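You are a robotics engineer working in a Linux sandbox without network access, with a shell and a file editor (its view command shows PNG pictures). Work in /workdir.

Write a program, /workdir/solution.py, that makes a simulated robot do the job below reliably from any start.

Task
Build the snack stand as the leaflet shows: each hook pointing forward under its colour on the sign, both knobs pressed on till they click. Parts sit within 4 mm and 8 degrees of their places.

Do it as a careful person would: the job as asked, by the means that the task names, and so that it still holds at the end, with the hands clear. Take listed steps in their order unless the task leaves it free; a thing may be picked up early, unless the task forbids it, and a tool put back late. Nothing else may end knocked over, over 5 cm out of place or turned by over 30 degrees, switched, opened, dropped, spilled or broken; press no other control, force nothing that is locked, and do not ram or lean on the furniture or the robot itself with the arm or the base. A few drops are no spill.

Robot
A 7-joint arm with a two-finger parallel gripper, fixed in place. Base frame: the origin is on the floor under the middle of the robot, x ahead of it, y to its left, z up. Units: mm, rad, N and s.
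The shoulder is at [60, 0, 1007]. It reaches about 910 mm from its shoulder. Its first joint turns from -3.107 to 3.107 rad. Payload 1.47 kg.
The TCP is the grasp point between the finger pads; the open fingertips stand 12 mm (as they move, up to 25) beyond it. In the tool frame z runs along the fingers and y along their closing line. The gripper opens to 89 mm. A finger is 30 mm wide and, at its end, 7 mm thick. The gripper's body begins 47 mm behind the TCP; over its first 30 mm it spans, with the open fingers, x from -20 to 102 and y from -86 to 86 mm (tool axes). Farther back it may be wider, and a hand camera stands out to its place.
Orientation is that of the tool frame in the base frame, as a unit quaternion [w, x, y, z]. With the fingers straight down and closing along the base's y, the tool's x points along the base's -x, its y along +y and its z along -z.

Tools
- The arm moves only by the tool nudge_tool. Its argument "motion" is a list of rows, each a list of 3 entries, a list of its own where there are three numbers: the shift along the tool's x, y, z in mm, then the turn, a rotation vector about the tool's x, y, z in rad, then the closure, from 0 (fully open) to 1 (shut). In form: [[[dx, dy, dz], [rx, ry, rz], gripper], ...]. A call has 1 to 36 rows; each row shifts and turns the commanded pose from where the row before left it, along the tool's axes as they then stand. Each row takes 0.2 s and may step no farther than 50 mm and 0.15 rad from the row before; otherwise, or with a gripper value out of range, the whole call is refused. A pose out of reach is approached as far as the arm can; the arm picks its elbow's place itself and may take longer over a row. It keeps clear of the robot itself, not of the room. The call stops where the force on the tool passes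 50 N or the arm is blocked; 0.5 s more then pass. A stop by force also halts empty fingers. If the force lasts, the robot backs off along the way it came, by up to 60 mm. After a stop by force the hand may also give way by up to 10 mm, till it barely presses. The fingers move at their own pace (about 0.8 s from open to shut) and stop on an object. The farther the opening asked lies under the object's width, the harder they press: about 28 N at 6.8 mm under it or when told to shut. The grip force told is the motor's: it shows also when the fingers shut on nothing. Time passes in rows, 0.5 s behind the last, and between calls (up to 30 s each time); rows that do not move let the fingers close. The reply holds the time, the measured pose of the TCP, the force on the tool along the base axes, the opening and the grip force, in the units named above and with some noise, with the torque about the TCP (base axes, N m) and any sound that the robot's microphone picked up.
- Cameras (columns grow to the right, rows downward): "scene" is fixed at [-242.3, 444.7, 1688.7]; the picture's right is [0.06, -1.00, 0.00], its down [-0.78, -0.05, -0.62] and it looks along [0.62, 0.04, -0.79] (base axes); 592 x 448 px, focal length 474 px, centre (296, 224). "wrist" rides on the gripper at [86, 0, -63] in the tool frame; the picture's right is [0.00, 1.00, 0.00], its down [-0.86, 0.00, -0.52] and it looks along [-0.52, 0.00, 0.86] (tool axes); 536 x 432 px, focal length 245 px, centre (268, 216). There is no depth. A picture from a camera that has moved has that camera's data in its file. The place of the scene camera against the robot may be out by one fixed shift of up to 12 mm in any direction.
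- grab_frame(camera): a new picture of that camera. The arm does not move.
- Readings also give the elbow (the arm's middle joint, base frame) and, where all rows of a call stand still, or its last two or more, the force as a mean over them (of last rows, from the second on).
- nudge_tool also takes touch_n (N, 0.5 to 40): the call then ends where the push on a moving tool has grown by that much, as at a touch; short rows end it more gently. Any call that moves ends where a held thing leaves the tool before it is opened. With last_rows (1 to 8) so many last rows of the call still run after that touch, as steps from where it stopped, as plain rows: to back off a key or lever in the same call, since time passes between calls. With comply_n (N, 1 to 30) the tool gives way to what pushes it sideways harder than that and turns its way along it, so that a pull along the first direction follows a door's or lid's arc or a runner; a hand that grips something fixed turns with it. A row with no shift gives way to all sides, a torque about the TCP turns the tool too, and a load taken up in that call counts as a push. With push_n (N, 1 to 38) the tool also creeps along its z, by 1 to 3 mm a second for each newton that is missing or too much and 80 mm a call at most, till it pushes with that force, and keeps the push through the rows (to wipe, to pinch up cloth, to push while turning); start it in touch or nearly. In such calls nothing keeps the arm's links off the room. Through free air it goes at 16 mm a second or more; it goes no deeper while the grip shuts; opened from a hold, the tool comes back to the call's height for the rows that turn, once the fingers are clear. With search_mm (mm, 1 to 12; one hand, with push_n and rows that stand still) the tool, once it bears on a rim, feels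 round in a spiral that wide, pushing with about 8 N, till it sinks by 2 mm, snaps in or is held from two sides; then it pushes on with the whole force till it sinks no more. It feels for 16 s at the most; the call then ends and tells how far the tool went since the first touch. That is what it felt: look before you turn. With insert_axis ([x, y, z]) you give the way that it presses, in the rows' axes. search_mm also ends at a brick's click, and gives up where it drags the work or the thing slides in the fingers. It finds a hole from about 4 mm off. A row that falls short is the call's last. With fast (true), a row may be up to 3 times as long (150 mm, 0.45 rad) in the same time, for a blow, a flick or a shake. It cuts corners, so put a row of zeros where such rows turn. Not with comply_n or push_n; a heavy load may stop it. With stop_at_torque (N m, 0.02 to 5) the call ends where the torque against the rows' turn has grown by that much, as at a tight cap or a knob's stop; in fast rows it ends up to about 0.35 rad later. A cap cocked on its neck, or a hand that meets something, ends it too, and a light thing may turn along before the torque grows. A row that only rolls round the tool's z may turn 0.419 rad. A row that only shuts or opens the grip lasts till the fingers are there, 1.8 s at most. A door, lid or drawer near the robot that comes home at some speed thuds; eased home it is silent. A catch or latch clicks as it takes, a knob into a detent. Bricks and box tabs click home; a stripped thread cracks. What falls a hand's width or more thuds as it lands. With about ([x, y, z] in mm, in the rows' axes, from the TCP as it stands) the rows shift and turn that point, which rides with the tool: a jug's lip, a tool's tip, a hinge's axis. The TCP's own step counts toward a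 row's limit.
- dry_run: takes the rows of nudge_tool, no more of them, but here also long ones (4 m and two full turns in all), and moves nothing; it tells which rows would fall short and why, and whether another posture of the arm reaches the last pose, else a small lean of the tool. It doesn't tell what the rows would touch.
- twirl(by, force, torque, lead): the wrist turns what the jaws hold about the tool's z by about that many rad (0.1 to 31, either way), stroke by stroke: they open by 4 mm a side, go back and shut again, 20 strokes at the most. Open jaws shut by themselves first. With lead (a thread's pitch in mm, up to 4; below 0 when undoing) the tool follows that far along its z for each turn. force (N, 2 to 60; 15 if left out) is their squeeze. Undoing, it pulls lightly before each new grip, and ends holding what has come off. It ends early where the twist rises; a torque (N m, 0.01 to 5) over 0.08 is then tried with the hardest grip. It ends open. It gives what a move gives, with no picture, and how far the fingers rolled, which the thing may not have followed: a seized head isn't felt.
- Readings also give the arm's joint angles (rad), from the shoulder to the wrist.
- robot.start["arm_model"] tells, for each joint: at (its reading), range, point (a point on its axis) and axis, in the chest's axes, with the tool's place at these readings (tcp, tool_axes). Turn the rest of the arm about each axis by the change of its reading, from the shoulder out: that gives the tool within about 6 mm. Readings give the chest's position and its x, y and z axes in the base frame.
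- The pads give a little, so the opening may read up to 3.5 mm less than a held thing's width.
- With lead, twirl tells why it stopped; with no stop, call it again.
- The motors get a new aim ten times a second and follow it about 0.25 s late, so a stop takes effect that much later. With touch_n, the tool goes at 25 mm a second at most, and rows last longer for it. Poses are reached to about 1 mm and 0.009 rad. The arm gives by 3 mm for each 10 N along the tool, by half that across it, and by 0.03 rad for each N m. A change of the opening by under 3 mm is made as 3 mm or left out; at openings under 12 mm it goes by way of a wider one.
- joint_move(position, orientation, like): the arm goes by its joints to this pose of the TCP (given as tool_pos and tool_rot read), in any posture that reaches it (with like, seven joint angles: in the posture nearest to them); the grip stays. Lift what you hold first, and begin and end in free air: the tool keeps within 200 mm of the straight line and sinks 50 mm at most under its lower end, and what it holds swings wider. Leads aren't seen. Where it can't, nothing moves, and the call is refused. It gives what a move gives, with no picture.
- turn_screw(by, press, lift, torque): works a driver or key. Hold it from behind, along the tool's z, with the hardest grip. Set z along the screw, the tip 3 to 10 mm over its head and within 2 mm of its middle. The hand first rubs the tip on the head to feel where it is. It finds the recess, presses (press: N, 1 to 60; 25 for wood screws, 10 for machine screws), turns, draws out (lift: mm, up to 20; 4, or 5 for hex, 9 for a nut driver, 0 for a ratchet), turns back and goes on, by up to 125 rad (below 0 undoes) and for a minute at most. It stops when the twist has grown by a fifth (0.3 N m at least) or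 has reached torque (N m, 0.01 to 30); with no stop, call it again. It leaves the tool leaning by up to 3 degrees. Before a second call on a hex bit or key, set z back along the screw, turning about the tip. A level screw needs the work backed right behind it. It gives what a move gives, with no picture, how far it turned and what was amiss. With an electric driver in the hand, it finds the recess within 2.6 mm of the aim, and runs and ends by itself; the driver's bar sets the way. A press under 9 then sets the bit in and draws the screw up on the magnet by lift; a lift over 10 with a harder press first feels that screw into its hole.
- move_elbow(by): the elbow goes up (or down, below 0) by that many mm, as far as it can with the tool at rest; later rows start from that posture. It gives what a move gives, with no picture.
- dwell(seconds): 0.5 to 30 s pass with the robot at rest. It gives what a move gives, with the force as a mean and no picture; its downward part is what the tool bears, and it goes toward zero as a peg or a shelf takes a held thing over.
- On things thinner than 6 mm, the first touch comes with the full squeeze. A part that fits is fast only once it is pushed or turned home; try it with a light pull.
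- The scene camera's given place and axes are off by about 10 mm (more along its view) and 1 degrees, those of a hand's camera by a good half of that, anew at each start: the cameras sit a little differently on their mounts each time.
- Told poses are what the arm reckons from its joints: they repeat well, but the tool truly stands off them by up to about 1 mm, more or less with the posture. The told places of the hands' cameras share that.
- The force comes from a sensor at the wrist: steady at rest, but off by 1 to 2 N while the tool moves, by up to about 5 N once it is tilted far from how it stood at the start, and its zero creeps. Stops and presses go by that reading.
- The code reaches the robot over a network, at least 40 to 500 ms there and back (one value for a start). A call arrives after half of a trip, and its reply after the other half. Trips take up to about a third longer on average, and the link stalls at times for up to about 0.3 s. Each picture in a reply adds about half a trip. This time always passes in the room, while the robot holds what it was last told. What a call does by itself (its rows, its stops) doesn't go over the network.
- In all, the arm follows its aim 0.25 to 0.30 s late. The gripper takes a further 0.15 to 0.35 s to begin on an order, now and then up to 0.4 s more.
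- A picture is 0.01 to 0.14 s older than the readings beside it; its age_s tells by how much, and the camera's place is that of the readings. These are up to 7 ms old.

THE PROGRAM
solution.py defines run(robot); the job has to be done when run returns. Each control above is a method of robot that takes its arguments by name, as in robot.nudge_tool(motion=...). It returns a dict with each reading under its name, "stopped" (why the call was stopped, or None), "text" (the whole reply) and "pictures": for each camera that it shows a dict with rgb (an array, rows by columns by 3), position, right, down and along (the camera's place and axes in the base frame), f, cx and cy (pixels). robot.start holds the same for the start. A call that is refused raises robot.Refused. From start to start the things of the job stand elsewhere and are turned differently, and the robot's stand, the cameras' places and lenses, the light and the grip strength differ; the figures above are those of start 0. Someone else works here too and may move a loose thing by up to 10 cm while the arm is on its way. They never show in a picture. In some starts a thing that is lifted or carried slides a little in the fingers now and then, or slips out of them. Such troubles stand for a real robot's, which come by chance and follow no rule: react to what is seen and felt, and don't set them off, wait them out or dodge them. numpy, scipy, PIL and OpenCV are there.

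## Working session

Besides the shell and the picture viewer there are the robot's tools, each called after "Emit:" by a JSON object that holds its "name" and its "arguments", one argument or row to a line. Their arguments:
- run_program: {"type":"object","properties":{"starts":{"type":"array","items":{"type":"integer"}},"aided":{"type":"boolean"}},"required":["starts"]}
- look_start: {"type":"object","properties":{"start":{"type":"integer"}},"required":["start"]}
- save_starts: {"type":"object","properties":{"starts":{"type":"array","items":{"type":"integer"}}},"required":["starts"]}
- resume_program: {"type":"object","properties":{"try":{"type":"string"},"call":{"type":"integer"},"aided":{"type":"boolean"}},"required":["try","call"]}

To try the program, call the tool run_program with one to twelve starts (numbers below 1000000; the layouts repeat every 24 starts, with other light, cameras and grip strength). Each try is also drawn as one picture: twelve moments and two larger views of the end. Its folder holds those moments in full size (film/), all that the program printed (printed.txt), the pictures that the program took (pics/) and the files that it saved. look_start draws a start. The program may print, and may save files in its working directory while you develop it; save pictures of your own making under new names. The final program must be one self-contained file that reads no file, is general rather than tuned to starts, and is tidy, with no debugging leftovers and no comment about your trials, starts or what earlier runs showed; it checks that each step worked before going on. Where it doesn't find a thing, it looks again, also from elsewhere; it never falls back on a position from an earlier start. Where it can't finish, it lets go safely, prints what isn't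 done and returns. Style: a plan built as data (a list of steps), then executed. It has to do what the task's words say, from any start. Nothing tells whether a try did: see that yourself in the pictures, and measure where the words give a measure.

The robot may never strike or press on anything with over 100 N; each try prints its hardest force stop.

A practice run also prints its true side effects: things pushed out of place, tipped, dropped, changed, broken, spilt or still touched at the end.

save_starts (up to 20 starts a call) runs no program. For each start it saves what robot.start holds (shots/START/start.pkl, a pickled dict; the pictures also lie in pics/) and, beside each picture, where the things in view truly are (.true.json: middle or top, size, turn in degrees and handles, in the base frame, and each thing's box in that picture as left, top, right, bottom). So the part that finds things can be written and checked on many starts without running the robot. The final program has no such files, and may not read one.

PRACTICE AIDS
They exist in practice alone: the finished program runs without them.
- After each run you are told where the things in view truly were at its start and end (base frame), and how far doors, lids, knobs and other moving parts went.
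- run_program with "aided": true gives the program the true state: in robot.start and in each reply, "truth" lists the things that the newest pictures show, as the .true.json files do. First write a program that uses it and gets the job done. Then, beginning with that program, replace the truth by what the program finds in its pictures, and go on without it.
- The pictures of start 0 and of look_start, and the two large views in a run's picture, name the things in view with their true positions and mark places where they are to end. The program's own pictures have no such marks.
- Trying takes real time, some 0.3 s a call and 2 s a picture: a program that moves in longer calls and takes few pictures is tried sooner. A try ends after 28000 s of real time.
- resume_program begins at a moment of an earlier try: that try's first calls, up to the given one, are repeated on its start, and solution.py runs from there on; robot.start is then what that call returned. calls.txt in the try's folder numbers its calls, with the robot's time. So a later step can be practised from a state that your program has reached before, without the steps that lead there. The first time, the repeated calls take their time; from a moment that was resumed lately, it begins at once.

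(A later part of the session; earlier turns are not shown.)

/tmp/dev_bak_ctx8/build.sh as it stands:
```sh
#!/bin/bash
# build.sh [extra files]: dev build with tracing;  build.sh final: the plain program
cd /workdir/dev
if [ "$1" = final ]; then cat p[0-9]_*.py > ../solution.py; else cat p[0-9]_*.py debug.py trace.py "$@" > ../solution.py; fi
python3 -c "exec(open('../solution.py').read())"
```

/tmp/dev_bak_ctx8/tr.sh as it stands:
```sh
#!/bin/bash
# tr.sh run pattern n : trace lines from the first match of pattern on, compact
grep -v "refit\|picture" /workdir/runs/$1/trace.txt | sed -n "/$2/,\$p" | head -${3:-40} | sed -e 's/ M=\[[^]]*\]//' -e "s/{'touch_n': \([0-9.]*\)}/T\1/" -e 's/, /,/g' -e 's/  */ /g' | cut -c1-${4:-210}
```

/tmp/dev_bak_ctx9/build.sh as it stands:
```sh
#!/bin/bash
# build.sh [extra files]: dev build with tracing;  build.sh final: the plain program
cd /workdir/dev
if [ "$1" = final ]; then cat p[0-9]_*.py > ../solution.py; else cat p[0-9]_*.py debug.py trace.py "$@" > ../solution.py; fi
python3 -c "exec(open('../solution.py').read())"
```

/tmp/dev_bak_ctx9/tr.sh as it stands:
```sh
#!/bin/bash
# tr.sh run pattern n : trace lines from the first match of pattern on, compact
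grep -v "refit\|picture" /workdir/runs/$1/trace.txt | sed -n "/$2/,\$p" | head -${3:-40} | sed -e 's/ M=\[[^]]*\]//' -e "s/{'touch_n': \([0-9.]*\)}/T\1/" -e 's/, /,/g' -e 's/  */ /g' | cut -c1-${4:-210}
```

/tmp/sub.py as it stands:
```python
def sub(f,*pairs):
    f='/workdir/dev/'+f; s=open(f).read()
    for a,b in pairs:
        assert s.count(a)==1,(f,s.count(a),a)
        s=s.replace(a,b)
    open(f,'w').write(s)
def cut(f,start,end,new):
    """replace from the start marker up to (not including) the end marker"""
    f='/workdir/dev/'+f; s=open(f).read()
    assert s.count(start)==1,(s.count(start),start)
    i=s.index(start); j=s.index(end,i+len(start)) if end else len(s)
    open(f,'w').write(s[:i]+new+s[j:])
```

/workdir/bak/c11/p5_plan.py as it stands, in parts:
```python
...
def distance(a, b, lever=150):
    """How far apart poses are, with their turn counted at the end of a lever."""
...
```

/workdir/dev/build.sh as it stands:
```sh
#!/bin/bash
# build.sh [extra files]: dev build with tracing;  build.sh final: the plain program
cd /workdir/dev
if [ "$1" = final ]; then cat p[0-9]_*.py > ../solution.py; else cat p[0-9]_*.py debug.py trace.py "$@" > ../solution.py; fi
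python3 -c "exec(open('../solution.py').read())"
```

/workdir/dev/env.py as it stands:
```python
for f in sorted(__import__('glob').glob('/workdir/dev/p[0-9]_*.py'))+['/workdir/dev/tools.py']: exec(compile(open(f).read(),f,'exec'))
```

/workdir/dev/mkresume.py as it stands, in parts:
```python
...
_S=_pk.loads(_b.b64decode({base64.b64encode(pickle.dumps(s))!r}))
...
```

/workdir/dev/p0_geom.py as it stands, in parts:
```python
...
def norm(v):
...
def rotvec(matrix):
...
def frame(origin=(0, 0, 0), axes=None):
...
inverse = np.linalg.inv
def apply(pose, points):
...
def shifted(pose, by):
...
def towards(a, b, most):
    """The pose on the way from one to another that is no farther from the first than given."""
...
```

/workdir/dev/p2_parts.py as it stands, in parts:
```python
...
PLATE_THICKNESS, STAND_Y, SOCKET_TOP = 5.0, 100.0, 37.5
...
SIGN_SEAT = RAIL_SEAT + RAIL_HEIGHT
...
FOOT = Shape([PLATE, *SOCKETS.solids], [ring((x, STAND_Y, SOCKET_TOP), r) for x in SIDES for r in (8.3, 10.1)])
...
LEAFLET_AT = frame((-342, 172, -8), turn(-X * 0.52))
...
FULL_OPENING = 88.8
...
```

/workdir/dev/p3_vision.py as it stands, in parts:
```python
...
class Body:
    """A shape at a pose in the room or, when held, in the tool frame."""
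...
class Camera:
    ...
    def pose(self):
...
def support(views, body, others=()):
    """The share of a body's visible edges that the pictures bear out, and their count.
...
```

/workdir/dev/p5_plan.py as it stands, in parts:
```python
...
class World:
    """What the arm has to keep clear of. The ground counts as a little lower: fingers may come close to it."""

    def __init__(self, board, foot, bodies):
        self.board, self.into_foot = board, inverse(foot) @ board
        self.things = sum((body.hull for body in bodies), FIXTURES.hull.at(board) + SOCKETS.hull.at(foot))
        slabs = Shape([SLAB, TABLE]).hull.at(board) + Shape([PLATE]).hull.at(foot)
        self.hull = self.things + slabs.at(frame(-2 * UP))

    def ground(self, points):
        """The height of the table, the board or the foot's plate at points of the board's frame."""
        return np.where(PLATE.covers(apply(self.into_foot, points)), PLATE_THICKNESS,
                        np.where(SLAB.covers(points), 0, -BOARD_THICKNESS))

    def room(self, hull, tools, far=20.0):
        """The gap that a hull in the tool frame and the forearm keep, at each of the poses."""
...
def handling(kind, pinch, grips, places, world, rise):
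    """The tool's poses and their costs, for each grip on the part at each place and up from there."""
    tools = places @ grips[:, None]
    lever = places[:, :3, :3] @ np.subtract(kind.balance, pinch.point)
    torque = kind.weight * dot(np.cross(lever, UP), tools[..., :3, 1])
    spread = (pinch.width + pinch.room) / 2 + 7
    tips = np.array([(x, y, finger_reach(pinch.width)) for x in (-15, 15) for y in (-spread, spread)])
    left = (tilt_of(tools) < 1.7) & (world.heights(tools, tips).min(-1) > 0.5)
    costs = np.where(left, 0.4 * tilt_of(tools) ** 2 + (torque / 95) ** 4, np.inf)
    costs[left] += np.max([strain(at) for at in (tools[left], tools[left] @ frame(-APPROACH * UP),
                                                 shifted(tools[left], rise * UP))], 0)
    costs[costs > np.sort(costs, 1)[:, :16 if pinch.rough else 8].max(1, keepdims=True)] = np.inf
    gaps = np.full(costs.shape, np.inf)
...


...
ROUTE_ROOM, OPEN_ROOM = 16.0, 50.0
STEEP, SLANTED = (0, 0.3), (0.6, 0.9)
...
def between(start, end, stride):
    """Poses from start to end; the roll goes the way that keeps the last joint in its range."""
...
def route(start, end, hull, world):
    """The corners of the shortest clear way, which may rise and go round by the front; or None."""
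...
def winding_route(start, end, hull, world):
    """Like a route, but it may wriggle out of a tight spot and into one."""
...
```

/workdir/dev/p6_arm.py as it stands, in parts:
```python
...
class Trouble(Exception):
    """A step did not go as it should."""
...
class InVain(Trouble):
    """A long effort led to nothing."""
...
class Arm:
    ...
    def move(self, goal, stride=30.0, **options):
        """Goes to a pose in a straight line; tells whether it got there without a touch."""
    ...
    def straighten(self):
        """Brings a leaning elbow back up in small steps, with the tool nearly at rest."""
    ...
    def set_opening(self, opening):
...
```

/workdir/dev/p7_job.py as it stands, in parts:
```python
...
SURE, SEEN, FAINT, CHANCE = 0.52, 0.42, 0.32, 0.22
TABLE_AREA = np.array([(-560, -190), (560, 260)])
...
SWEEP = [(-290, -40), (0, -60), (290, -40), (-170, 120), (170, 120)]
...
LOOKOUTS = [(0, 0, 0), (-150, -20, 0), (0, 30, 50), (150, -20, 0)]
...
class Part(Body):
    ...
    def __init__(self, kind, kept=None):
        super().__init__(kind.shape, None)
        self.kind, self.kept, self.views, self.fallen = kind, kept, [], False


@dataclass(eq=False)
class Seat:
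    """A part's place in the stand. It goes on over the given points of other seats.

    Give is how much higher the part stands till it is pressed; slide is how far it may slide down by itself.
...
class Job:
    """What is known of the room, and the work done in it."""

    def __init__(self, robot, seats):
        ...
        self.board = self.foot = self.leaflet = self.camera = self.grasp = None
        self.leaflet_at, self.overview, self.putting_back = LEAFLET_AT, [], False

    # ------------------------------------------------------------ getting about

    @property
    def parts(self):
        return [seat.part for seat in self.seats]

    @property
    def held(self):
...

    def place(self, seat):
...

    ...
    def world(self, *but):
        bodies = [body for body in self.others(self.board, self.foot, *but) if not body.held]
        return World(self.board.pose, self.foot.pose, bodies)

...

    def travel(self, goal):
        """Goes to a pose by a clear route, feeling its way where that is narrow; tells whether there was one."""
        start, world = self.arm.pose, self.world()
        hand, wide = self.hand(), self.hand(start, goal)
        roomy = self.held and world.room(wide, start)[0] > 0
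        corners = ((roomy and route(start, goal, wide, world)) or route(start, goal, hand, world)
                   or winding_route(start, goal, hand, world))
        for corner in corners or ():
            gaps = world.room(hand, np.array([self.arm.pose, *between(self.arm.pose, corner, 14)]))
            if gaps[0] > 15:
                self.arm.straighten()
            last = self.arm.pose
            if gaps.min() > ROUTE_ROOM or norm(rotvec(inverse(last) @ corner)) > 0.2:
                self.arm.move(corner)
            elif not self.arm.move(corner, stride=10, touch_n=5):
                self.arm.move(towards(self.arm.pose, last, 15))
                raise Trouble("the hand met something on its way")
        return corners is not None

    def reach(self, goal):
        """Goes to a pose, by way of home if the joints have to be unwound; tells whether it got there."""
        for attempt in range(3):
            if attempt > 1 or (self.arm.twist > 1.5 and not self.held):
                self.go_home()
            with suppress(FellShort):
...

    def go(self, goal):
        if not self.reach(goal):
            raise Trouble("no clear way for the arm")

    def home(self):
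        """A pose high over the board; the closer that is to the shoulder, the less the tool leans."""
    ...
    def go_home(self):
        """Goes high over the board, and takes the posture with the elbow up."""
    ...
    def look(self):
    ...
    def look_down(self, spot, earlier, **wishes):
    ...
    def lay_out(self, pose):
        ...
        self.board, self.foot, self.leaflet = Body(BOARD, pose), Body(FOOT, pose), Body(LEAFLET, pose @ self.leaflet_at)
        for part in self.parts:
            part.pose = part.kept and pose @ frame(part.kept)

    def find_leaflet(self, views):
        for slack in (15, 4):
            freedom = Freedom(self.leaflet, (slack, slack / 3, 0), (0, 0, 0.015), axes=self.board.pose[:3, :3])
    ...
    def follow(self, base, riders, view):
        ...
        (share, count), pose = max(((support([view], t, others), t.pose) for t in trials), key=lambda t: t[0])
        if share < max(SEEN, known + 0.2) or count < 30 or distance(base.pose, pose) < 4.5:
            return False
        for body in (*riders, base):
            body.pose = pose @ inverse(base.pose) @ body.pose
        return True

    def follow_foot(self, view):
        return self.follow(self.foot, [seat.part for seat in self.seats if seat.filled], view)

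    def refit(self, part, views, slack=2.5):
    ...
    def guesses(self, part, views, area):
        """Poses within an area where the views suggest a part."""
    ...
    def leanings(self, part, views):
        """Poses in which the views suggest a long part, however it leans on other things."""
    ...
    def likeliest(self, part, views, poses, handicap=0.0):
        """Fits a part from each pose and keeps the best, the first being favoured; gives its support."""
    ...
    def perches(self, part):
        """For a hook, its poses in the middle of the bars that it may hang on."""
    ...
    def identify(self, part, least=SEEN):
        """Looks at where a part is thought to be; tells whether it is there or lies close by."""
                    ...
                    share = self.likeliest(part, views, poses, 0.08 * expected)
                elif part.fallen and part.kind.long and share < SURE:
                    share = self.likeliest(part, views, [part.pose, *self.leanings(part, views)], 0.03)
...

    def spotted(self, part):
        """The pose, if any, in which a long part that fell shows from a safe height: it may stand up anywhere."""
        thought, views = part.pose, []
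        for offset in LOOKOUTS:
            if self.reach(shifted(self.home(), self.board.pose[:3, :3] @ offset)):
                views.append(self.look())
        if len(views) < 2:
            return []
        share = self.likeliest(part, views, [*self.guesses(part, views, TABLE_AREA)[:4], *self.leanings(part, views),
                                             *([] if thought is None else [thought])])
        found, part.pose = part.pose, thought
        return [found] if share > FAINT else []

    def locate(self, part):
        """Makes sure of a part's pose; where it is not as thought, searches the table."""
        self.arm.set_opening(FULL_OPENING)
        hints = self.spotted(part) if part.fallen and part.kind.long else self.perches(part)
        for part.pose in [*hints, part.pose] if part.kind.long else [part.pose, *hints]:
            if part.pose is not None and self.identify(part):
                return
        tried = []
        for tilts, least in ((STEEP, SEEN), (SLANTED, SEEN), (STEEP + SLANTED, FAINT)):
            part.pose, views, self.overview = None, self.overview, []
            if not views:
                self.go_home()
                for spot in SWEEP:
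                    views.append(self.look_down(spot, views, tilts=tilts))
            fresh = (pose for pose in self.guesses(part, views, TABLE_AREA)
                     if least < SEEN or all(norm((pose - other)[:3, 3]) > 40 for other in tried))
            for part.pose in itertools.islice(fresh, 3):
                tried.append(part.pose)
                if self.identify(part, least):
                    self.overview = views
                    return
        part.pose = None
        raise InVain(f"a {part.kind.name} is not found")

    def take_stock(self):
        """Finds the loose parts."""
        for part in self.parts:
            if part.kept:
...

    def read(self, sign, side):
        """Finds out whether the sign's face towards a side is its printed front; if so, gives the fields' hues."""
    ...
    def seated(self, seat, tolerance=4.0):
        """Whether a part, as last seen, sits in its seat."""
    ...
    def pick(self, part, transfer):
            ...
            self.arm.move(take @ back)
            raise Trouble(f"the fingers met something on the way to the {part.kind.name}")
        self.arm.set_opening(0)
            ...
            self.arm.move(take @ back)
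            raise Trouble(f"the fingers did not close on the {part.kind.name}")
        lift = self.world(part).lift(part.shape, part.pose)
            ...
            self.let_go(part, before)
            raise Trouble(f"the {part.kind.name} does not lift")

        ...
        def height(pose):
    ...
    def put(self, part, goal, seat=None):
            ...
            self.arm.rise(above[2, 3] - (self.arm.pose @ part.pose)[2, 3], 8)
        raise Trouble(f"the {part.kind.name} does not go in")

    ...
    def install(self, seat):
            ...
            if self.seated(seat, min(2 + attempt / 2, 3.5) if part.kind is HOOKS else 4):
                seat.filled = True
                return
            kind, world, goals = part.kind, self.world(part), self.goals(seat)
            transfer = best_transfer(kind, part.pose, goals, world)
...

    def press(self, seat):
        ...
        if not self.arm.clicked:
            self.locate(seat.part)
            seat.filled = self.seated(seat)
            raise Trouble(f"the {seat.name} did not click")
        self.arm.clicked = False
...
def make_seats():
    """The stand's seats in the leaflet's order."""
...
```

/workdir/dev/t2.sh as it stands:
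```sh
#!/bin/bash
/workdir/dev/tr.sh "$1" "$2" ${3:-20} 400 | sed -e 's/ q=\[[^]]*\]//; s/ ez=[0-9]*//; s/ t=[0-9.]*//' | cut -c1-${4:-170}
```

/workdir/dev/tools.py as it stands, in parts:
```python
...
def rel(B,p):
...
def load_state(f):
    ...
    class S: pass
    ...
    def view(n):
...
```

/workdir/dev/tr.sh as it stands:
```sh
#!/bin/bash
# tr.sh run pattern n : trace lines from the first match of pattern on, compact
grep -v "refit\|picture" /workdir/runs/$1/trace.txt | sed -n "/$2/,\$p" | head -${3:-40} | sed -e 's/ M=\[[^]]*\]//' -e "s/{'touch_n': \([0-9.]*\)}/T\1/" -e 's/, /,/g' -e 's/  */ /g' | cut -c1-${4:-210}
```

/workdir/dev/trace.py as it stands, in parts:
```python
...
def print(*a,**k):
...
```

```bash
cd /workdir/dev; python3 - <<'E'
exec(open('/tmp/sub.py').read())
cut('p7_job.py','    def travel(self, goal):','    def reach(self, goal):','''    def travel(self, goal):
        """Goes to a pose by a clear route; tells whether it got there.

        It feels its way where that is narrow, and wherever a long part that fell may stand up.
        """
        start, world = self.arm.pose, self.world()
        hand, wide = self.hand(), self.hand(start, goal)
        roomy = self.held and world.room(wide, start)[0] > 0
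        corners = ((roomy and route(start, goal, wide, world)) or route(start, goal, hand, world)
                   or winding_route(start, goal, hand, world))
        for corner in corners or ():
            gaps = world.room(hand, np.array([self.arm.pose, *between(self.arm.pose, corner, 14)]))
            if gaps[0] > 15:
                self.arm.straighten()
            last = self.arm.pose
            narrow = gaps.min() < ROUTE_ROOM and norm(rotvec(inverse(last) @ corner)) < 0.2
            if not narrow and not any(part.astray for part in self.parts):
                self.arm.move(corner)
            elif not self.arm.move(corner, stride=10, touch_n=5 if narrow else 8):
                self.arm.move(towards(self.arm.pose, last, 15))
                return False
        return corners is not None

''')
sub('p7_job.py',
("""        self.kind, self.kept, self.views, self.fallen = kind, kept, [], False
""","""        self.kind, self.kept, self.views, self.fallen = kind, kept, [], False

    @property
    def astray(self):
        \"\"\"Whether it has fallen and is so long that it may stand in the arm's way.\"\"\"
        return self.fallen and self.shape.radius > 100
"""),
("elif part.fallen and part.kind.long and share < SURE:","elif part.astray and share < SURE:"),
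("""        for part in self.parts:
            if part.fallen:
                self.locate(part)
                part.fallen = False
""","""        for part in self.parts:
            if part.fallen:
                self.locate(part)
"""))
sub('p5_plan.py',("""    @property
    def long(self):
        return self.shape.radius > 100

""",""))
cut('p7_job.py','    def spotted(self, part):','    def take_stock(self):','''    def spotted(self, part):
        """The pose, if any, in which a part that is astray shows from a safe height."""
        thought, views = part.pose, []
        for offset in LOOKOUTS:
            if self.reach(shifted(self.home(), self.board.pose[:3, :3] @ offset)):
                views.append(self.look())
        if len(views) < 2:
            return []
        poses = [*self.guesses(part, views, TABLE_AREA)[:4], *self.leanings(part, views), thought]
        share = self.likeliest(part, views, [pose for pose in poses if pose is not None])
        return [part.pose] if share > FAINT else []

    def hints(self, part):
        """Poses at which to look for a part. If it is not at the first, it is taken to have fallen."""
        later = [] if part.pose is None else [part.pose]
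        if later and not part.astray:
            yield later.pop()
            part.fallen = True
        yield from self.spotted(part) if part.astray else self.perches(part)
        yield from later

    def search(self, part):
        """Looks all over the table for a part, ever more thoroughly; tells whether it is found."""
        tried = []
        for tilts, least in ((STEEP, SEEN), (SLANTED, SEEN), (STEEP + SLANTED, FAINT)):
            part.pose, views, self.overview = None, self.overview, []
            if not views:
                self.go_home()
                for spot in SWEEP:
                    views.append(self.look_down(spot, views, tilts=tilts))
            fresh = (pose for pose in self.guesses(part, views, TABLE_AREA)
                     if least < SEEN or all(norm((pose - other)[:3, 3]) > 40 for other in tried))
            for part.pose in itertools.islice(fresh, 3):
                tried.append(part.pose)
                if self.identify(part, least):
                    self.overview = views
                    return True
        return False

    def locate(self, part):
        """Makes sure of a part's pose."""
        self.arm.set_opening(FULL_OPENING)
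        for part.pose in self.hints(part):
            if self.identify(part):
                break
        else:
            if not self.search(part):
                part.pose = None
                raise InVain(f"a {part.kind.name} is not found")
        part.fallen = False

''')
E
grep -n "kind.long\|\.long" p*.py t_*.py | head; cat mkresume.py; sed -n 1032,1050p ../runs/031_start51/trace.txt | cut -c1-200; ls ../runs/031_start51 | grep -E "^s(4[89]|5[01])"
```

```text
"""mkresume.py RUN CALL [extra.py]: a dev build that goes on from the last saved state at or before CALL"""
import sys,glob,pickle,base64,subprocess,re
run,call=sys.argv[1],int(sys.argv[2])
fs=[f for f in glob.glob(f'/workdir/runs/{run}/s[0-9]*.pkl') if int(re.search(r'/s(\d+)_',f).group(1))<=call]
import os
f=max(fs,key=lambda f:(int(re.search(r'/s(\d+)_',f).group(1)),os.path.getmtime(f))); s=pickle.load(open(f,'rb')); print(f,s.get('step'))
code=f'''
import base64 as _b
_S=_pk.loads(_b.b64decode({base64.b64encode(pickle.dumps(s))!r}))
def _restore(robot):
    seats=make_seats(); job=Job(robot,seats); s=_S
    job.board=Body(BOARD,s['board']); job.foot=Body(FOOT,s.get('foot',s['board'])); job.leaflet=Body(LEAFLET,s['leaflet']); job.arm.mount.pose=s['mount']; job.arm.lens=s['lens']
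    job.arm.closure=s.get('closure',0.0); job.look()
    for k,(seat,(n,p,h)) in enumerate(zip(seats,s['parts'])):
        seat.part.pose,seat.part.held=p,h; seat.part.views=[job.camera] if s['views'][k] else []
        if 'filled' in s: seat.filled,seat.hue=s['filled'][k],s['hues'][k]
    return job,seats
def _go(robot):
    job,seats=_restore(robot); plan=make_plan(seats); names=[p.what for p in plan]
    undone=execute(job,plan[names.index(_S['step']):])
    print("not done:",[u.what for u in undone])
def _run(robot): _go(robot)
'''
open('/tmp/resume.py','w').write(code)
subprocess.run(['/workdir/dev/build.sh','/tmp/resume.py',*sys.argv[3:]])
LOWERED left 26.9 of 86 [1.6, 97.2, 214.4] [2, 1, 5]
  #517 nudge1  t=913.6 p=[494.2, 401.7, 1013.1] F=[-0.6, 0.0, -0.1] M=[-0.02, -0.09, 0.01] o=32.8/0.0 q=[0.8, 0.4, -0.0, 1.4, -0.1, 1.4, 1.6] ez=1256
  #518 nudge4  t=915.0 p=[490.6, 405.3, 1057.1] F=[-0.1, -0.2, -0.4] M=[0.02, -0.03, 0.01] o=32.8/0.1 q=[0.8, 0.4, -0.0, 1.2, -0.1, 1.5, 1.6] ez=1253
  #519 nudge1  t=916.6 p=[490.6, 405.4, 1058.0] F=[-0.3, -0.2, 0.0] M=[0.02, -0.05, 0.01] o=88.4/0.0 q=[0.8, 0.4, -0.0, 1.2, -0.1, 1.5, 1.6] ez=1253
  #520 nudge18  t=921.1 p=[372.9, 335.1, 1111.0] F=[0.1, -0.2, -0.1] M=[0.03, -0.02, 0.03] o=88.4/0.0 q=[0.9, -0.5, -0.1, 2.3, -0.1, 0.7, 0.0] ez=1289
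  #521 picture wrist
  #522 nudge5  t=923.9 p=[462.9, 431.3, 1139.0] F=[0.2, 0.0, 0.1] M=[-0.01, 0.01, 0.01] o=88.4/0.0 q=[0.9, 0.2, -0.1, 1.4, 0.0, 1.2, -0.0] ez=1287
  #523 picture wrist
      refit sign 0.24/89 [-0.3, 101.2, 188.8] [34, -4, -5]
      refit sign 0.24/89 [-0.3, 101.2, 188.8] [34, -4, -5]
      refit sign 0.24/89 [-0.3, 101.2, 188.8] [34, -4, -5]
      refit sign 0.21/61 [49.7, 80.4, 5.5] [144, 12, -1]
      refit sign 0.34/36 [-13.3, 80.7, 6.0] [145, 6, 1]
      refit sign 0.15/58 [-5.9, -13.2, 1.7] [2, 147, 3133]
      refit sign 0.18/73 [94.7, 80.4, 4.9] [144, 1, -5]
      refit sign 0.35/54 [-45.1, 63.9, 17.4] [1510, -7, 6]
      refit sign 0.27/81 [0.2, 101.4, 189.7] [-16, -54, 3138]
      refit sign 0.27/81 [0.2, 101.4, 189.7] [-16, -54, 3138]
      refit sign 0.14/58 [49.8, 71.5, 2.6] [16, -20, 3140]
s490_held.pkl
s493_held.pkl
s495_held.pkl
s497_held.pkl
s503_held.pkl
s513_held.pkl
```

```bash
cd /workdir/dev; cat > /tmp/x.py <<'E'
_S['parts'][6]=('sign',_S['board']@frame((0,STAND_Y,SIGN_SEAT)),False); _S['closure']=0.6
E
python3 mkresume.py 031_start51 518 /tmp/x.py; grep -n "^ *518\b" ../runs/031_start51/calls.txt | head -2
```

```text
/workdir/runs/031_start51/s513_held.pkl fit the sign
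518:518 915.0 s nudge_tool
```

Emit:
{"name": "resume_program", "arguments": {
  "try": "031_start51",
  "call": 518,
  "aided": true
}}

```text
start 51: the program ran to its end; ended at 1297 s after 181 calls; force stops 0; side effects: none; picture: runs/032_start51/film.png
truly, at the start (base frame, mm): stand post middle [633.0, 279.0, 880.0], turned -45.0 degrees; stand post middle [696.0, 216.0, 880.0], turned -45.0 degrees; packet hook middle [636.0, 84.0, 778.0], turned -45.0 degrees; packet hook middle [523.0, 197.0, 778.0], turned -45.0 degrees; packet hook middle [579.0, 141.0, 778.0], turned -45.0 degrees; hook rail middle [225.0, 669.0, 760.0], turned -43.0 degrees; snack sign middle [226.0, 615.0, 784.0], turned -45.0 degrees; end knob middle [405.0, 201.0, 760.0], turned -22.0 degrees; end knob middle [391.0, 256.0, 760.0], turned -105.0 degrees
truly, at the end (base frame, mm): stand post middle [375.0, 523.0, 886.0], turned -26.0 degrees; stand post middle [552.0, 347.0, 886.0], turned -24.0 degrees; packet hook middle [379.0, 455.0, 931.0], turned -45.0 degrees; packet hook middle [432.0, 402.0, 931.0], turned -45.0 degrees; packet hook middle [488.0, 346.0, 931.0], turned -45.0 degrees; hook rail middle [464.0, 435.0, 926.0], turned -45.0 degrees; snack sign middle [463.0, 435.0, 972.0], turned -45.0 degrees; end knob middle [375.0, 523.0, 1022.0], turned -177.0 degrees; end knob middle [552.0, 347.0, 1022.0], turned -131.0 degrees; grey work board middle [392.0, 364.0, 761.0], turned -45.0 degrees; stand foot middle [433.0, 405.0, 768.0], turned -45.0 degrees
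truly, parts that move: left curtain slides from 0 (shut) to 806 (open) mm: 644.6 at the start, 644.6 to 644.6 on the way, 644.6 at the end
FOLLOWED foot [409.86 395.6  749.13] [-10.5, 33.3, 0.0] [0, 0, -2]
fit the sign: no clear way for the arm
FOLLOWED foot [392.38 364.71 749.13] [-1.0, -0.9, 0.0] [0, 0, 3]
check the stand: the left hook is not seen in its place
check the stand: the left hook is not seen in its place
not done: ['check the stand']
```

```bash
cd /workdir/dev; grep -E "=====|PICK|LOWERED|^fit|^check|FOLLOW|IDENT|HOME|TOUCH|HELD" ../runs/032_start51/trace.txt | sed -e 's/ M=\[[^]]*\]//' -e "s/{'touch_n': \([0-9.]*\)}/T\1/" -e 's/, /,/g' -e 's/  */ /g' -e 's/ q=\[[^]]*\]//; s/ ez=[0-9]*//' | cut -c1-200 | head -50
```

```text
HOME twist 0.1
FOLLOWED foot [409.86 395.6 749.13] [-10.5,33.3,0.0] [0,0,-2]
===== fit the sign call 3 cpu 1
IDENT sign False [-17.5,81.0,14.2] [1571,-4,-4] [] | est-true [-38.9,3.2,-160.7] true [21.0,43.0,175.0] yaw -45.0 tilt 97
IDENT spotted sign [('[21.7,78.9,180.2] [1706,-1,-6]','| est-true [0.4,1.4,0.6] true [21.0,43.0,175.0] yaw -45.0 tilt 97')]
IDENT sign True [21.5,79.0,180.3] [1708,-3,-5] [0.72,0.69] | est-true [0.2,1.4,0.6] true [21.0,43.0,175.0] yaw -45.0 tilt 97
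PICK sign cost 4.2 (70,0,50) spot [-7.0,0.0,13.0] tilt 1.67 -> 0.79 goal [-10.3,133.3,187.5] [0,0,-2]
HOME twist 3.1
HOME twist 3.1
fit the sign: no clear way for the arm
HOME twist 3.1
FOLLOWED foot [392.38 364.71 749.13] [-1.0,-0.9,0.0] [0,0,3]
===== fit the sign call 38 cpu 19
IDENT sign True [21.9,78.9,179.4] [1702,6,-14] [0.7,0.74] | est-true [0.6,1.3,-0.0] true [21.0,43.0,175.0] yaw -45.0 tilt 97
PICK sign cost 6.0 (-70,0,50) spot [11.0,0.0,21.0] tilt 1.68 -> 0.52 goal [-1.4,99.1,187.5] [0,0,3]
HELD sign off 1.6 vs grip [ 0.1 0.34 -1.24] [-0.39 -0.61 -1.79] 0.63/50 | est-true [0.1,1.2,-0.6] true [-3.0,49.0,321.0] yaw -45.0 tilt 0
HELD sign off 0.3 vs grip [ 0.07 0.31 -1.21] [-1.5 -0.48 -2.85] 0.60/47 | est-true [0.3,0.6,-0.9] true [-1.0,98.0,320.0] yaw -45.0 tilt 0
 #64 nudge11 T4 t=1101.9 p=[413.0,485.7,1009.4] F=[-0.2,0.0,0.3] o=4.1/25.3 stopped in row 9: TOUCH
LOWERED left -0.4 of 86 [-1.5,99.3,187.1] [-3,5,-3]
IDENT sign True [-0.7,100.1,188.7] [1,2,-2] [0.69,0.78] | est-true [0.1,1.3,0.8] true [-1.0,99.0,223.0] yaw -45.0 tilt 0
HOME twist 0.2
===== fit the left knob call 75 cpu 23
IDENT knob True [136.9,-99.3,11.0] [313,-1548,313] [0.58,0.64] | est-true [1.1,1.0,-0.9] true [123.0,-106.0,12.0] yaw 66.0 tilt 90
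PICK knob cost 4.4 (0,0,18.5) spot [11.0,-0.0,20.0] tilt 0.65 -> 0.92 goal [-126.3,98.7,257.5] [0,0,658]
HELD knob off 1.8 vs grip [ 1.04 0.23 -0.5 ] [ 8.67 11.62 7.78] 0.73/69 | est-true [0.9,0.5,1.1] true [-127.0,49.0,299.0] yaw -176.0 tilt 0
HELD knob off 0.3 vs grip [ 0.97 0.2 -0.4 ] [ 3.71 14.06 6.86] 0.67/34 | est-true [1.2,1.2,1.1] true [-128.0,97.0,297.0] yaw -176.0 tilt 0
 #98 nudge11 T4 t=1161.9 p=[350.5,525.8,1031.2] F=[-0.2,0.1,0.9] o=22.3/28.2 stopped in row 7: TOUCH
LOWERED left 3.6 of 16 [-125.7,97.8,261.1] [-5,-1,651]
IDENT knob True [-125.3,99.9,260.6] [4,-1,687] [0.58,0.57] | est-true [0.5,1.7,0.7] true [-126.0,98.0,274.0] yaw -177.0 tilt 0
HOME twist 0.0
===== press the left knob on call 107 cpu 25
 #110 nudge15 T3 t=1182.2 p=[369.4,514.9,1052.9] F=[0.0,-0.2,1.1] o=0.0/22.1 stopped in row 14: TOUCH
HOME twist 0.2
===== fit the right knob call 116 cpu 26
IDENT knob True [83.5,-88.6,11.3] [-829,-1407,-829] [0.63,0.56] | est-true [0.5,1.0,-0.6] true [76.0,-77.0,12.0] yaw -16.0 tilt 90
PICK knob cost 2.7 (0,0,18.5) spot [-7.0,0.0,15.0] tilt 0.00 -> 1.57 goal [123.6,99.5,257.5] [0,0,-1698]
HELD knob off 1.0 vs grip [0.9 0.21 0.03] [-1.85 -0.69 5.42] 0.73/53 | est-true [0.6,-0.3,0.2] true [123.0,50.0,298.0] yaw -131.0 tilt 1
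HELD knob off 0.9 vs grip [ 1.53 0.17 -0.41] [-5.86 7.54 4.46] 0.70/72 | est-true [0.9,-0.3,1.6] true [122.0,99.0,297.0] yaw -131.0 tilt 0
 #142 nudge11 T4 t=1238.8 p=[539.1,338.1,1035.1] F=[0.2,0.0,1.0] o=22.3/27.9 stopped in row 7: TOUCH
LOWERED left 4.1 of 16 [123.9,98.7,261.6] [5,4,-1702]
IDENT knob True [124.9,100.2,259.8] [2,-6,-1649] [0.72,0.64] | est-true [1.1,1.6,-0.1] true [124.0,99.0,274.0] yaw -131.0 tilt 0
HOME twist 0.1
===== press the right knob on call 151 cpu 27
 #154 nudge15 T3 t=1260.1 p=[545.7,340.9,1052.9] F=[0.0,0.1,1.1] o=0.0/21.9 stopped in row 14: TOUCH
HOME twist 0.2
===== check the stand call 161 cpu 28
IDENT hook True [-73.5,100.0,200.7] [49,-55,-4] [0.71,0.47] | est-true [1.5,1.9,1.2] true [-74.0,54.0,182.0] yaw -45.0 tilt 3
check the stand: the left hook is not seen in its place
HOME twist 0.0
===== check the stand call 171 cpu 29
```

```bash
cd /workdir/dev; ./tr.sh 032_start51 "PICK sign" 26 260
```

```text
PICK sign cost 4.2 (70,0,50) spot [-7.0,0.0,13.0] tilt 1.67 -> 0.79 goal [-10.3,133.3,187.5] [0,0,-2]
 #28 nudge1 t=996.4 p=[379.8,317.2,1098.5] F=[-0.1,-0.4,-0.6] o=32.5/0.0 q=[0.9,-0.3,-0.1,2.1,-0.0,1.1,0.0] ez=1301
 #29 nudge29 t=1003.9 p=[363.9,263.7,944.0] F=[-0.2,0.4,0.0] o=32.5/0.1 q=[2.7,-1.6,-1.7,2.9,-3.1,2.5,3.1] ez=996 out of reach,approached as far as the arm can: row 26 (row 26: joint 5,7 at its end (1 is at the shoulder); short by 7.0 mm and 0.087 rad)
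HOME twist 3.1
 #30 nudge25 t=1009.5 p=[352.7,322.7,1110.1] F=[0.4,-0.4,-0.1] o=32.5/0.1 q=[2.7,-1.5,-0.7,2.1,-1.4,2.0,1.0] ez=1074
 #31 joint0 t=1012.8 p=[351.1,322.5,1108.9] F=[-0.4,-0.1,-0.8] o=32.5/0.1 q=[0.6,-0.5,0.2,2.3,0.1,0.9,-0.1] ez=1288
 #32 nudge29 t=1020.3 p=[359.5,264.0,946.3] F=[0.3,0.0,0.0] o=32.5/0.0 q=[2.7,-1.6,-1.7,3.0,-3.1,2.5,3.1] ez=999 out of reach,approached as far as the arm can: row 25 (row 25: joint 5,7 at its end (1 is at the shoulder); short by 4.0 mm and 0.035 rad)
HOME twist 3.1
 #33 nudge24 t=1025.9 p=[351.9,322.6,1110.2] F=[-0.4,-0.6,-0.4] o=32.5/0.1 q=[2.7,-1.5,-0.7,2.1,-1.4,2.0,1.0] ez=1075
 #34 joint0 t=1029.3 p=[351.9,323.1,1108.9] F=[0.0,-0.5,-0.1] o=32.5/0.0 q=[0.6,-0.5,0.2,2.3,0.1,0.9,-0.1] ez=1288
 #35 nudge29 t=1036.8 p=[358.6,264.6,946.6] F=[-0.3,0.5,0.1] o=32.5/0.1 q=[2.7,-1.6,-1.7,3.0,-3.1,2.5,3.1] ez=999 out of reach,approached as far as the arm can: row 25 (row 25: joint 5,7 at its end (1 is at the shoulder); short by 3.0 mm and 0.035 rad)
fit the sign: no clear way for the arm
HOME twist 3.1
 #36 nudge25 t=1042.4 p=[351.4,322.0,1109.2] F=[0.2,-0.5,-0.3] o=32.5/0.1 q=[2.7,-1.5,-0.7,2.1,-1.4,2.0,1.0] ez=1076
 #37 joint0 t=1045.8 p=[351.0,322.2,1109.2] F=[-0.3,-0.4,-0.1] o=32.5/0.1 q=[0.6,-0.5,0.2,2.3,0.1,0.9,-0.1] ez=1288
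FOLLOWED foot [392.38 364.71 749.13] [-1.0,-0.9,0.0] [0,0,3]
===== fit the sign call 38 cpu 19
 #39 nudge1 t=1047.9 p=[351.0,322.3,1109.3] F=[-0.2,-0.5,-0.2] o=88.7/0.0 q=[0.6,-0.5,0.2,2.3,0.1,0.9,-0.1] ez=1288
 #40 nudge7 t=1050.2 p=[433.7,349.1,1116.4] F=[-0.1,0.3,1.2] o=88.7/0.0 q=[0.6,0.1,0.2,1.4,-0.0,1.6,-0.5] ez=1290
 #42 nudge21 t=1055.3 p=[472.0,348.8,1084.6] F=[0.0,-0.4,0.1] o=88.7/0.1 q=[0.6,0.2,0.1,1.4,-0.0,1.5,1.4] ez=1281
IDENT sign True [21.9,78.9,179.4] [1702,6,-14] [0.7,0.74] | est-true [0.6,1.3,-0.0] true [21.0,43.0,175.0] yaw -45.0 tilt 97
 #44 nudge17 t=1059.8 p=[403.8,339.3,1080.3] F=[-0.3,-0.4,0.0] o=88.7/0.1 q=[0.7,-0.4,0.0,2.4,0.0,0.6,-0.0] ez=1297
 tint [-0.01 0.02]
 tint [-0.01 0.02]
 tint [-0.01 0.02]
HUES read [] [21.9,78.9,179.4] [1702,6,-14]
```

```bash
cd /workdir/dev; python3 - <<'E'
exec(open('/tmp/sub.py').read())
cut('p7_job.py','    def hints(self, part):','    def search(self, part):','')
cut('p7_job.py','    def locate(self, part):','    def take_stock(self):','''    def locate(self, part):
        """Makes sure of a part's pose. One that is not where it was thought to be counts as fallen."""
        self.arm.set_opening(FULL_OPENING)
        thought = [] if part.pose is None else [part.pose]
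        if thought and not part.fallen:
            if self.identify(part):
                return
            part.pose, part.fallen = thought[0], True
            raise Trouble(f"the {part.kind.name} is not where it was")
        for part.pose in self.spotted(part) + thought if part.astray else thought + self.perches(part):
            if self.identify(part):
                break
        else:
            self.search(part)
        part.fallen = False

''')
sub('p7_job.py',
('''ever more thoroughly; tells whether it is found."""''','''ever more thoroughly."""'''),
("""                    self.overview = views
                    return True
        return False
""","""                    self.overview = views
                    return
        part.pose = None
        raise InVain(f"a {part.kind.name} is not found")
"""),
("""        if share < max(SEEN, known + 0.2) or count < 30 or distance(base.pose, pose) < 4.5:
            return False
        for body in (*riders, base):
            body.pose = pose @ inverse(base.pose) @ body.pose
        return True
""","""        if share < max(SEEN, known + 0.2) or count < 30 or distance(base.pose, pose) < 4.5:
            return False
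        push, others = pose @ inverse(base.pose), self.others(base, *riders)
        before, after = (sum(math.prod(support([view], Body(rider.shape, move @ rider.pose), others))
                             for rider in riders) for move in (frame(), push))
        for body in (*riders, base) if after >= before else ():
            body.pose = push @ body.pose
        return after >= before
"""),
("""        self.leaflet_at, self.overview, self.putting_back = LEAFLET_AT, [], False
""","""        self.leaflet_at, self.overview, self.shunned, self.putting_back = LEAFLET_AT, [], [], False
"""),
("return World(self.board.pose, self.foot.pose, bodies)","return World(self.board.pose, self.foot.pose, bodies, self.shunned)"),
("""    def go(self, goal):
        if not self.reach(goal):
            raise Trouble("no clear way for the arm")
""","""    def shun(self, tool, why):
        \"\"\"Gives up at a pose of the tool, and has later grips avoid it.\"\"\"
        self.shunned.append(tool)
        raise Trouble(why)

    def go(self, goal):
        if not self.reach(goal):
            self.shun(goal, "no clear way for the arm")
"""),
("""            raise Trouble(f"the fingers met something on the way to the {part.kind.name}")""","""            self.shun(take, f"the fingers met something on the way to the {part.kind.name}")"""),
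("""            raise Trouble(f"the fingers did not close on the {part.kind.name}")""","""            self.shun(take, f"the fingers did not close on the {part.kind.name}")"""),
("""            raise Trouble(f"the {part.kind.name} does not lift")""","""            self.shun(take, f"the {part.kind.name} does not lift")"""),
("""        raise Trouble(f"the {part.kind.name} does not go in")""","""        self.shun(goal @ self.grasp.grip, f"the {part.kind.name} does not go in")"""),
("""                seat.filled = True
                return
""","""                seat.filled, self.shunned = True, []
                return
"""))
sub('p5_plan.py',
('''"""What the arm has to keep clear of. The ground counts as a little lower: fingers may come close to it."""

    def __init__(self, board, foot, bodies):
        self.board, self.into_foot = board, inverse(foot) @ board
''','''"""What the arm has to keep clear of, and poses of the tool that did not work out.

    The ground counts as a little lower: fingers may come close to it.
    """

    def __init__(self, board, foot, bodies, shunned=()):
        self.board, self.into_foot, self.shunned = board, inverse(foot) @ board, shunned
'''),
("""    costs[costs > np.sort(costs, 1)""","""    for tool in world.shunned:
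        costs[left] += 5 * np.exp(-(distance(tool, tools[left], 400) / 200) ** 2)
    costs[costs > np.sort(costs, 1)"""))
E
python3 - <<'E'
exec(open('/workdir/dev/env.py').read())
print(distance(frame(),np.zeros((0,4,4))))
E
grep -n "def search" -A22 p7_job.py | head -30
```

```text
[]
347:    def search(self, part):
348-        """Looks all over the table for a part, ever more thoroughly."""
349-        tried = []
350-        for tilts, least in ((STEEP, SEEN), (SLANTED, SEEN), (STEEP + SLANTED, FAINT)):
351-            part.pose, views, self.overview = None, self.overview, []
352-            if not views:
353-                self.go_home()
354-                for spot in SWEEP:
355-                    views.append(self.look_down(spot, views, tilts=tilts))
356-            fresh = (pose for pose in self.guesses(part, views, TABLE_AREA)
357-                     if least < SEEN or all(norm((pose - other)[:3, 3]) > 40 for other in tried))
358-            for part.pose in itertools.islice(fresh, 3):
359-                tried.append(part.pose)
360-                if self.identify(part, least):
361-                    self.overview = views
362-                    return
363-        part.pose = None
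364-        raise InVain(f"a {part.kind.name} is not found")
365-
366-    def locate(self, part):
367-        """Makes sure of a part's pose. One that is not where it was thought to be counts as fallen."""
368-        self.arm.set_opening(FULL_OPENING)
369-        thought = [] if part.pose is None else [part.pose]
```

```bash
cd /workdir/dev; python3 - <<'E'
exec(open('/tmp/sub.py').read())
sub('p7_job.py',
("""            self.locate(seat.part)
            seat.filled = self.seated(seat)
            raise Trouble(f"the {seat.name} did not click")""","""            seat.filled = False
            raise Trouble(f"the {seat.name} did not click")"""))
E
cat > /tmp/a.py <<'E'
exec(open('/workdir/dev/env.py').read())
# follow_foot on the picture that fooled it, and on true moves
for run,st,n,foot in (('032_start51','s003_step',None,None),('031_start51','s649_step',649,None),('031_start51','s718_step',718,'s686_step')):
    d=f'/workdir/runs/{run}'; S=load_state(f'{d}/{st}.pkl'); n=max(int(f[-7:-4]) for f in glob.glob(d+'/p*.pkl') if int(f[-7:-4])<=int(st[1:4])); v=S.view(n)
    seats=make_seats(); job=Job.__new__(Job); job.seats=seats; job.board,job.leaflet=S.board,S.leaflet; job.foot=Body(FOOT,S.board.pose)
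    for s,p,f in zip(seats,S.parts,S.raw['filled']):
        s.filled=f; s.part.pose=p.pose if not f else S.board.pose@inverse(S.foot.pose)@p.pose
    seats[6].part.pose=None
    print(run,n,job.follow_foot(v),rel(S.board.pose,job.foot.pose),[(apply(inverse(S.board.pose),t['centre'])-[0,57,0]).round() for t in v.truth if t['name']=='stand foot'])
E
OMP_NUM_THREADS=1 python3 /tmp/a.py; ./build.sh inject.py
```

```text
032_start51 3 False ([-0.0, 0.0, 0.0], [0, 0, 0]) [array([-1., -1., 19.])]
031_start51 649 False ([-0.0, 0.0, 0.0], [0, 0, 0]) [array([-1., -1., 19.])]
031_start51 718 True ([-51.9, -13.0, 0.0], [0, 0, -23]) [array([-51., -14.,  19.])]
```

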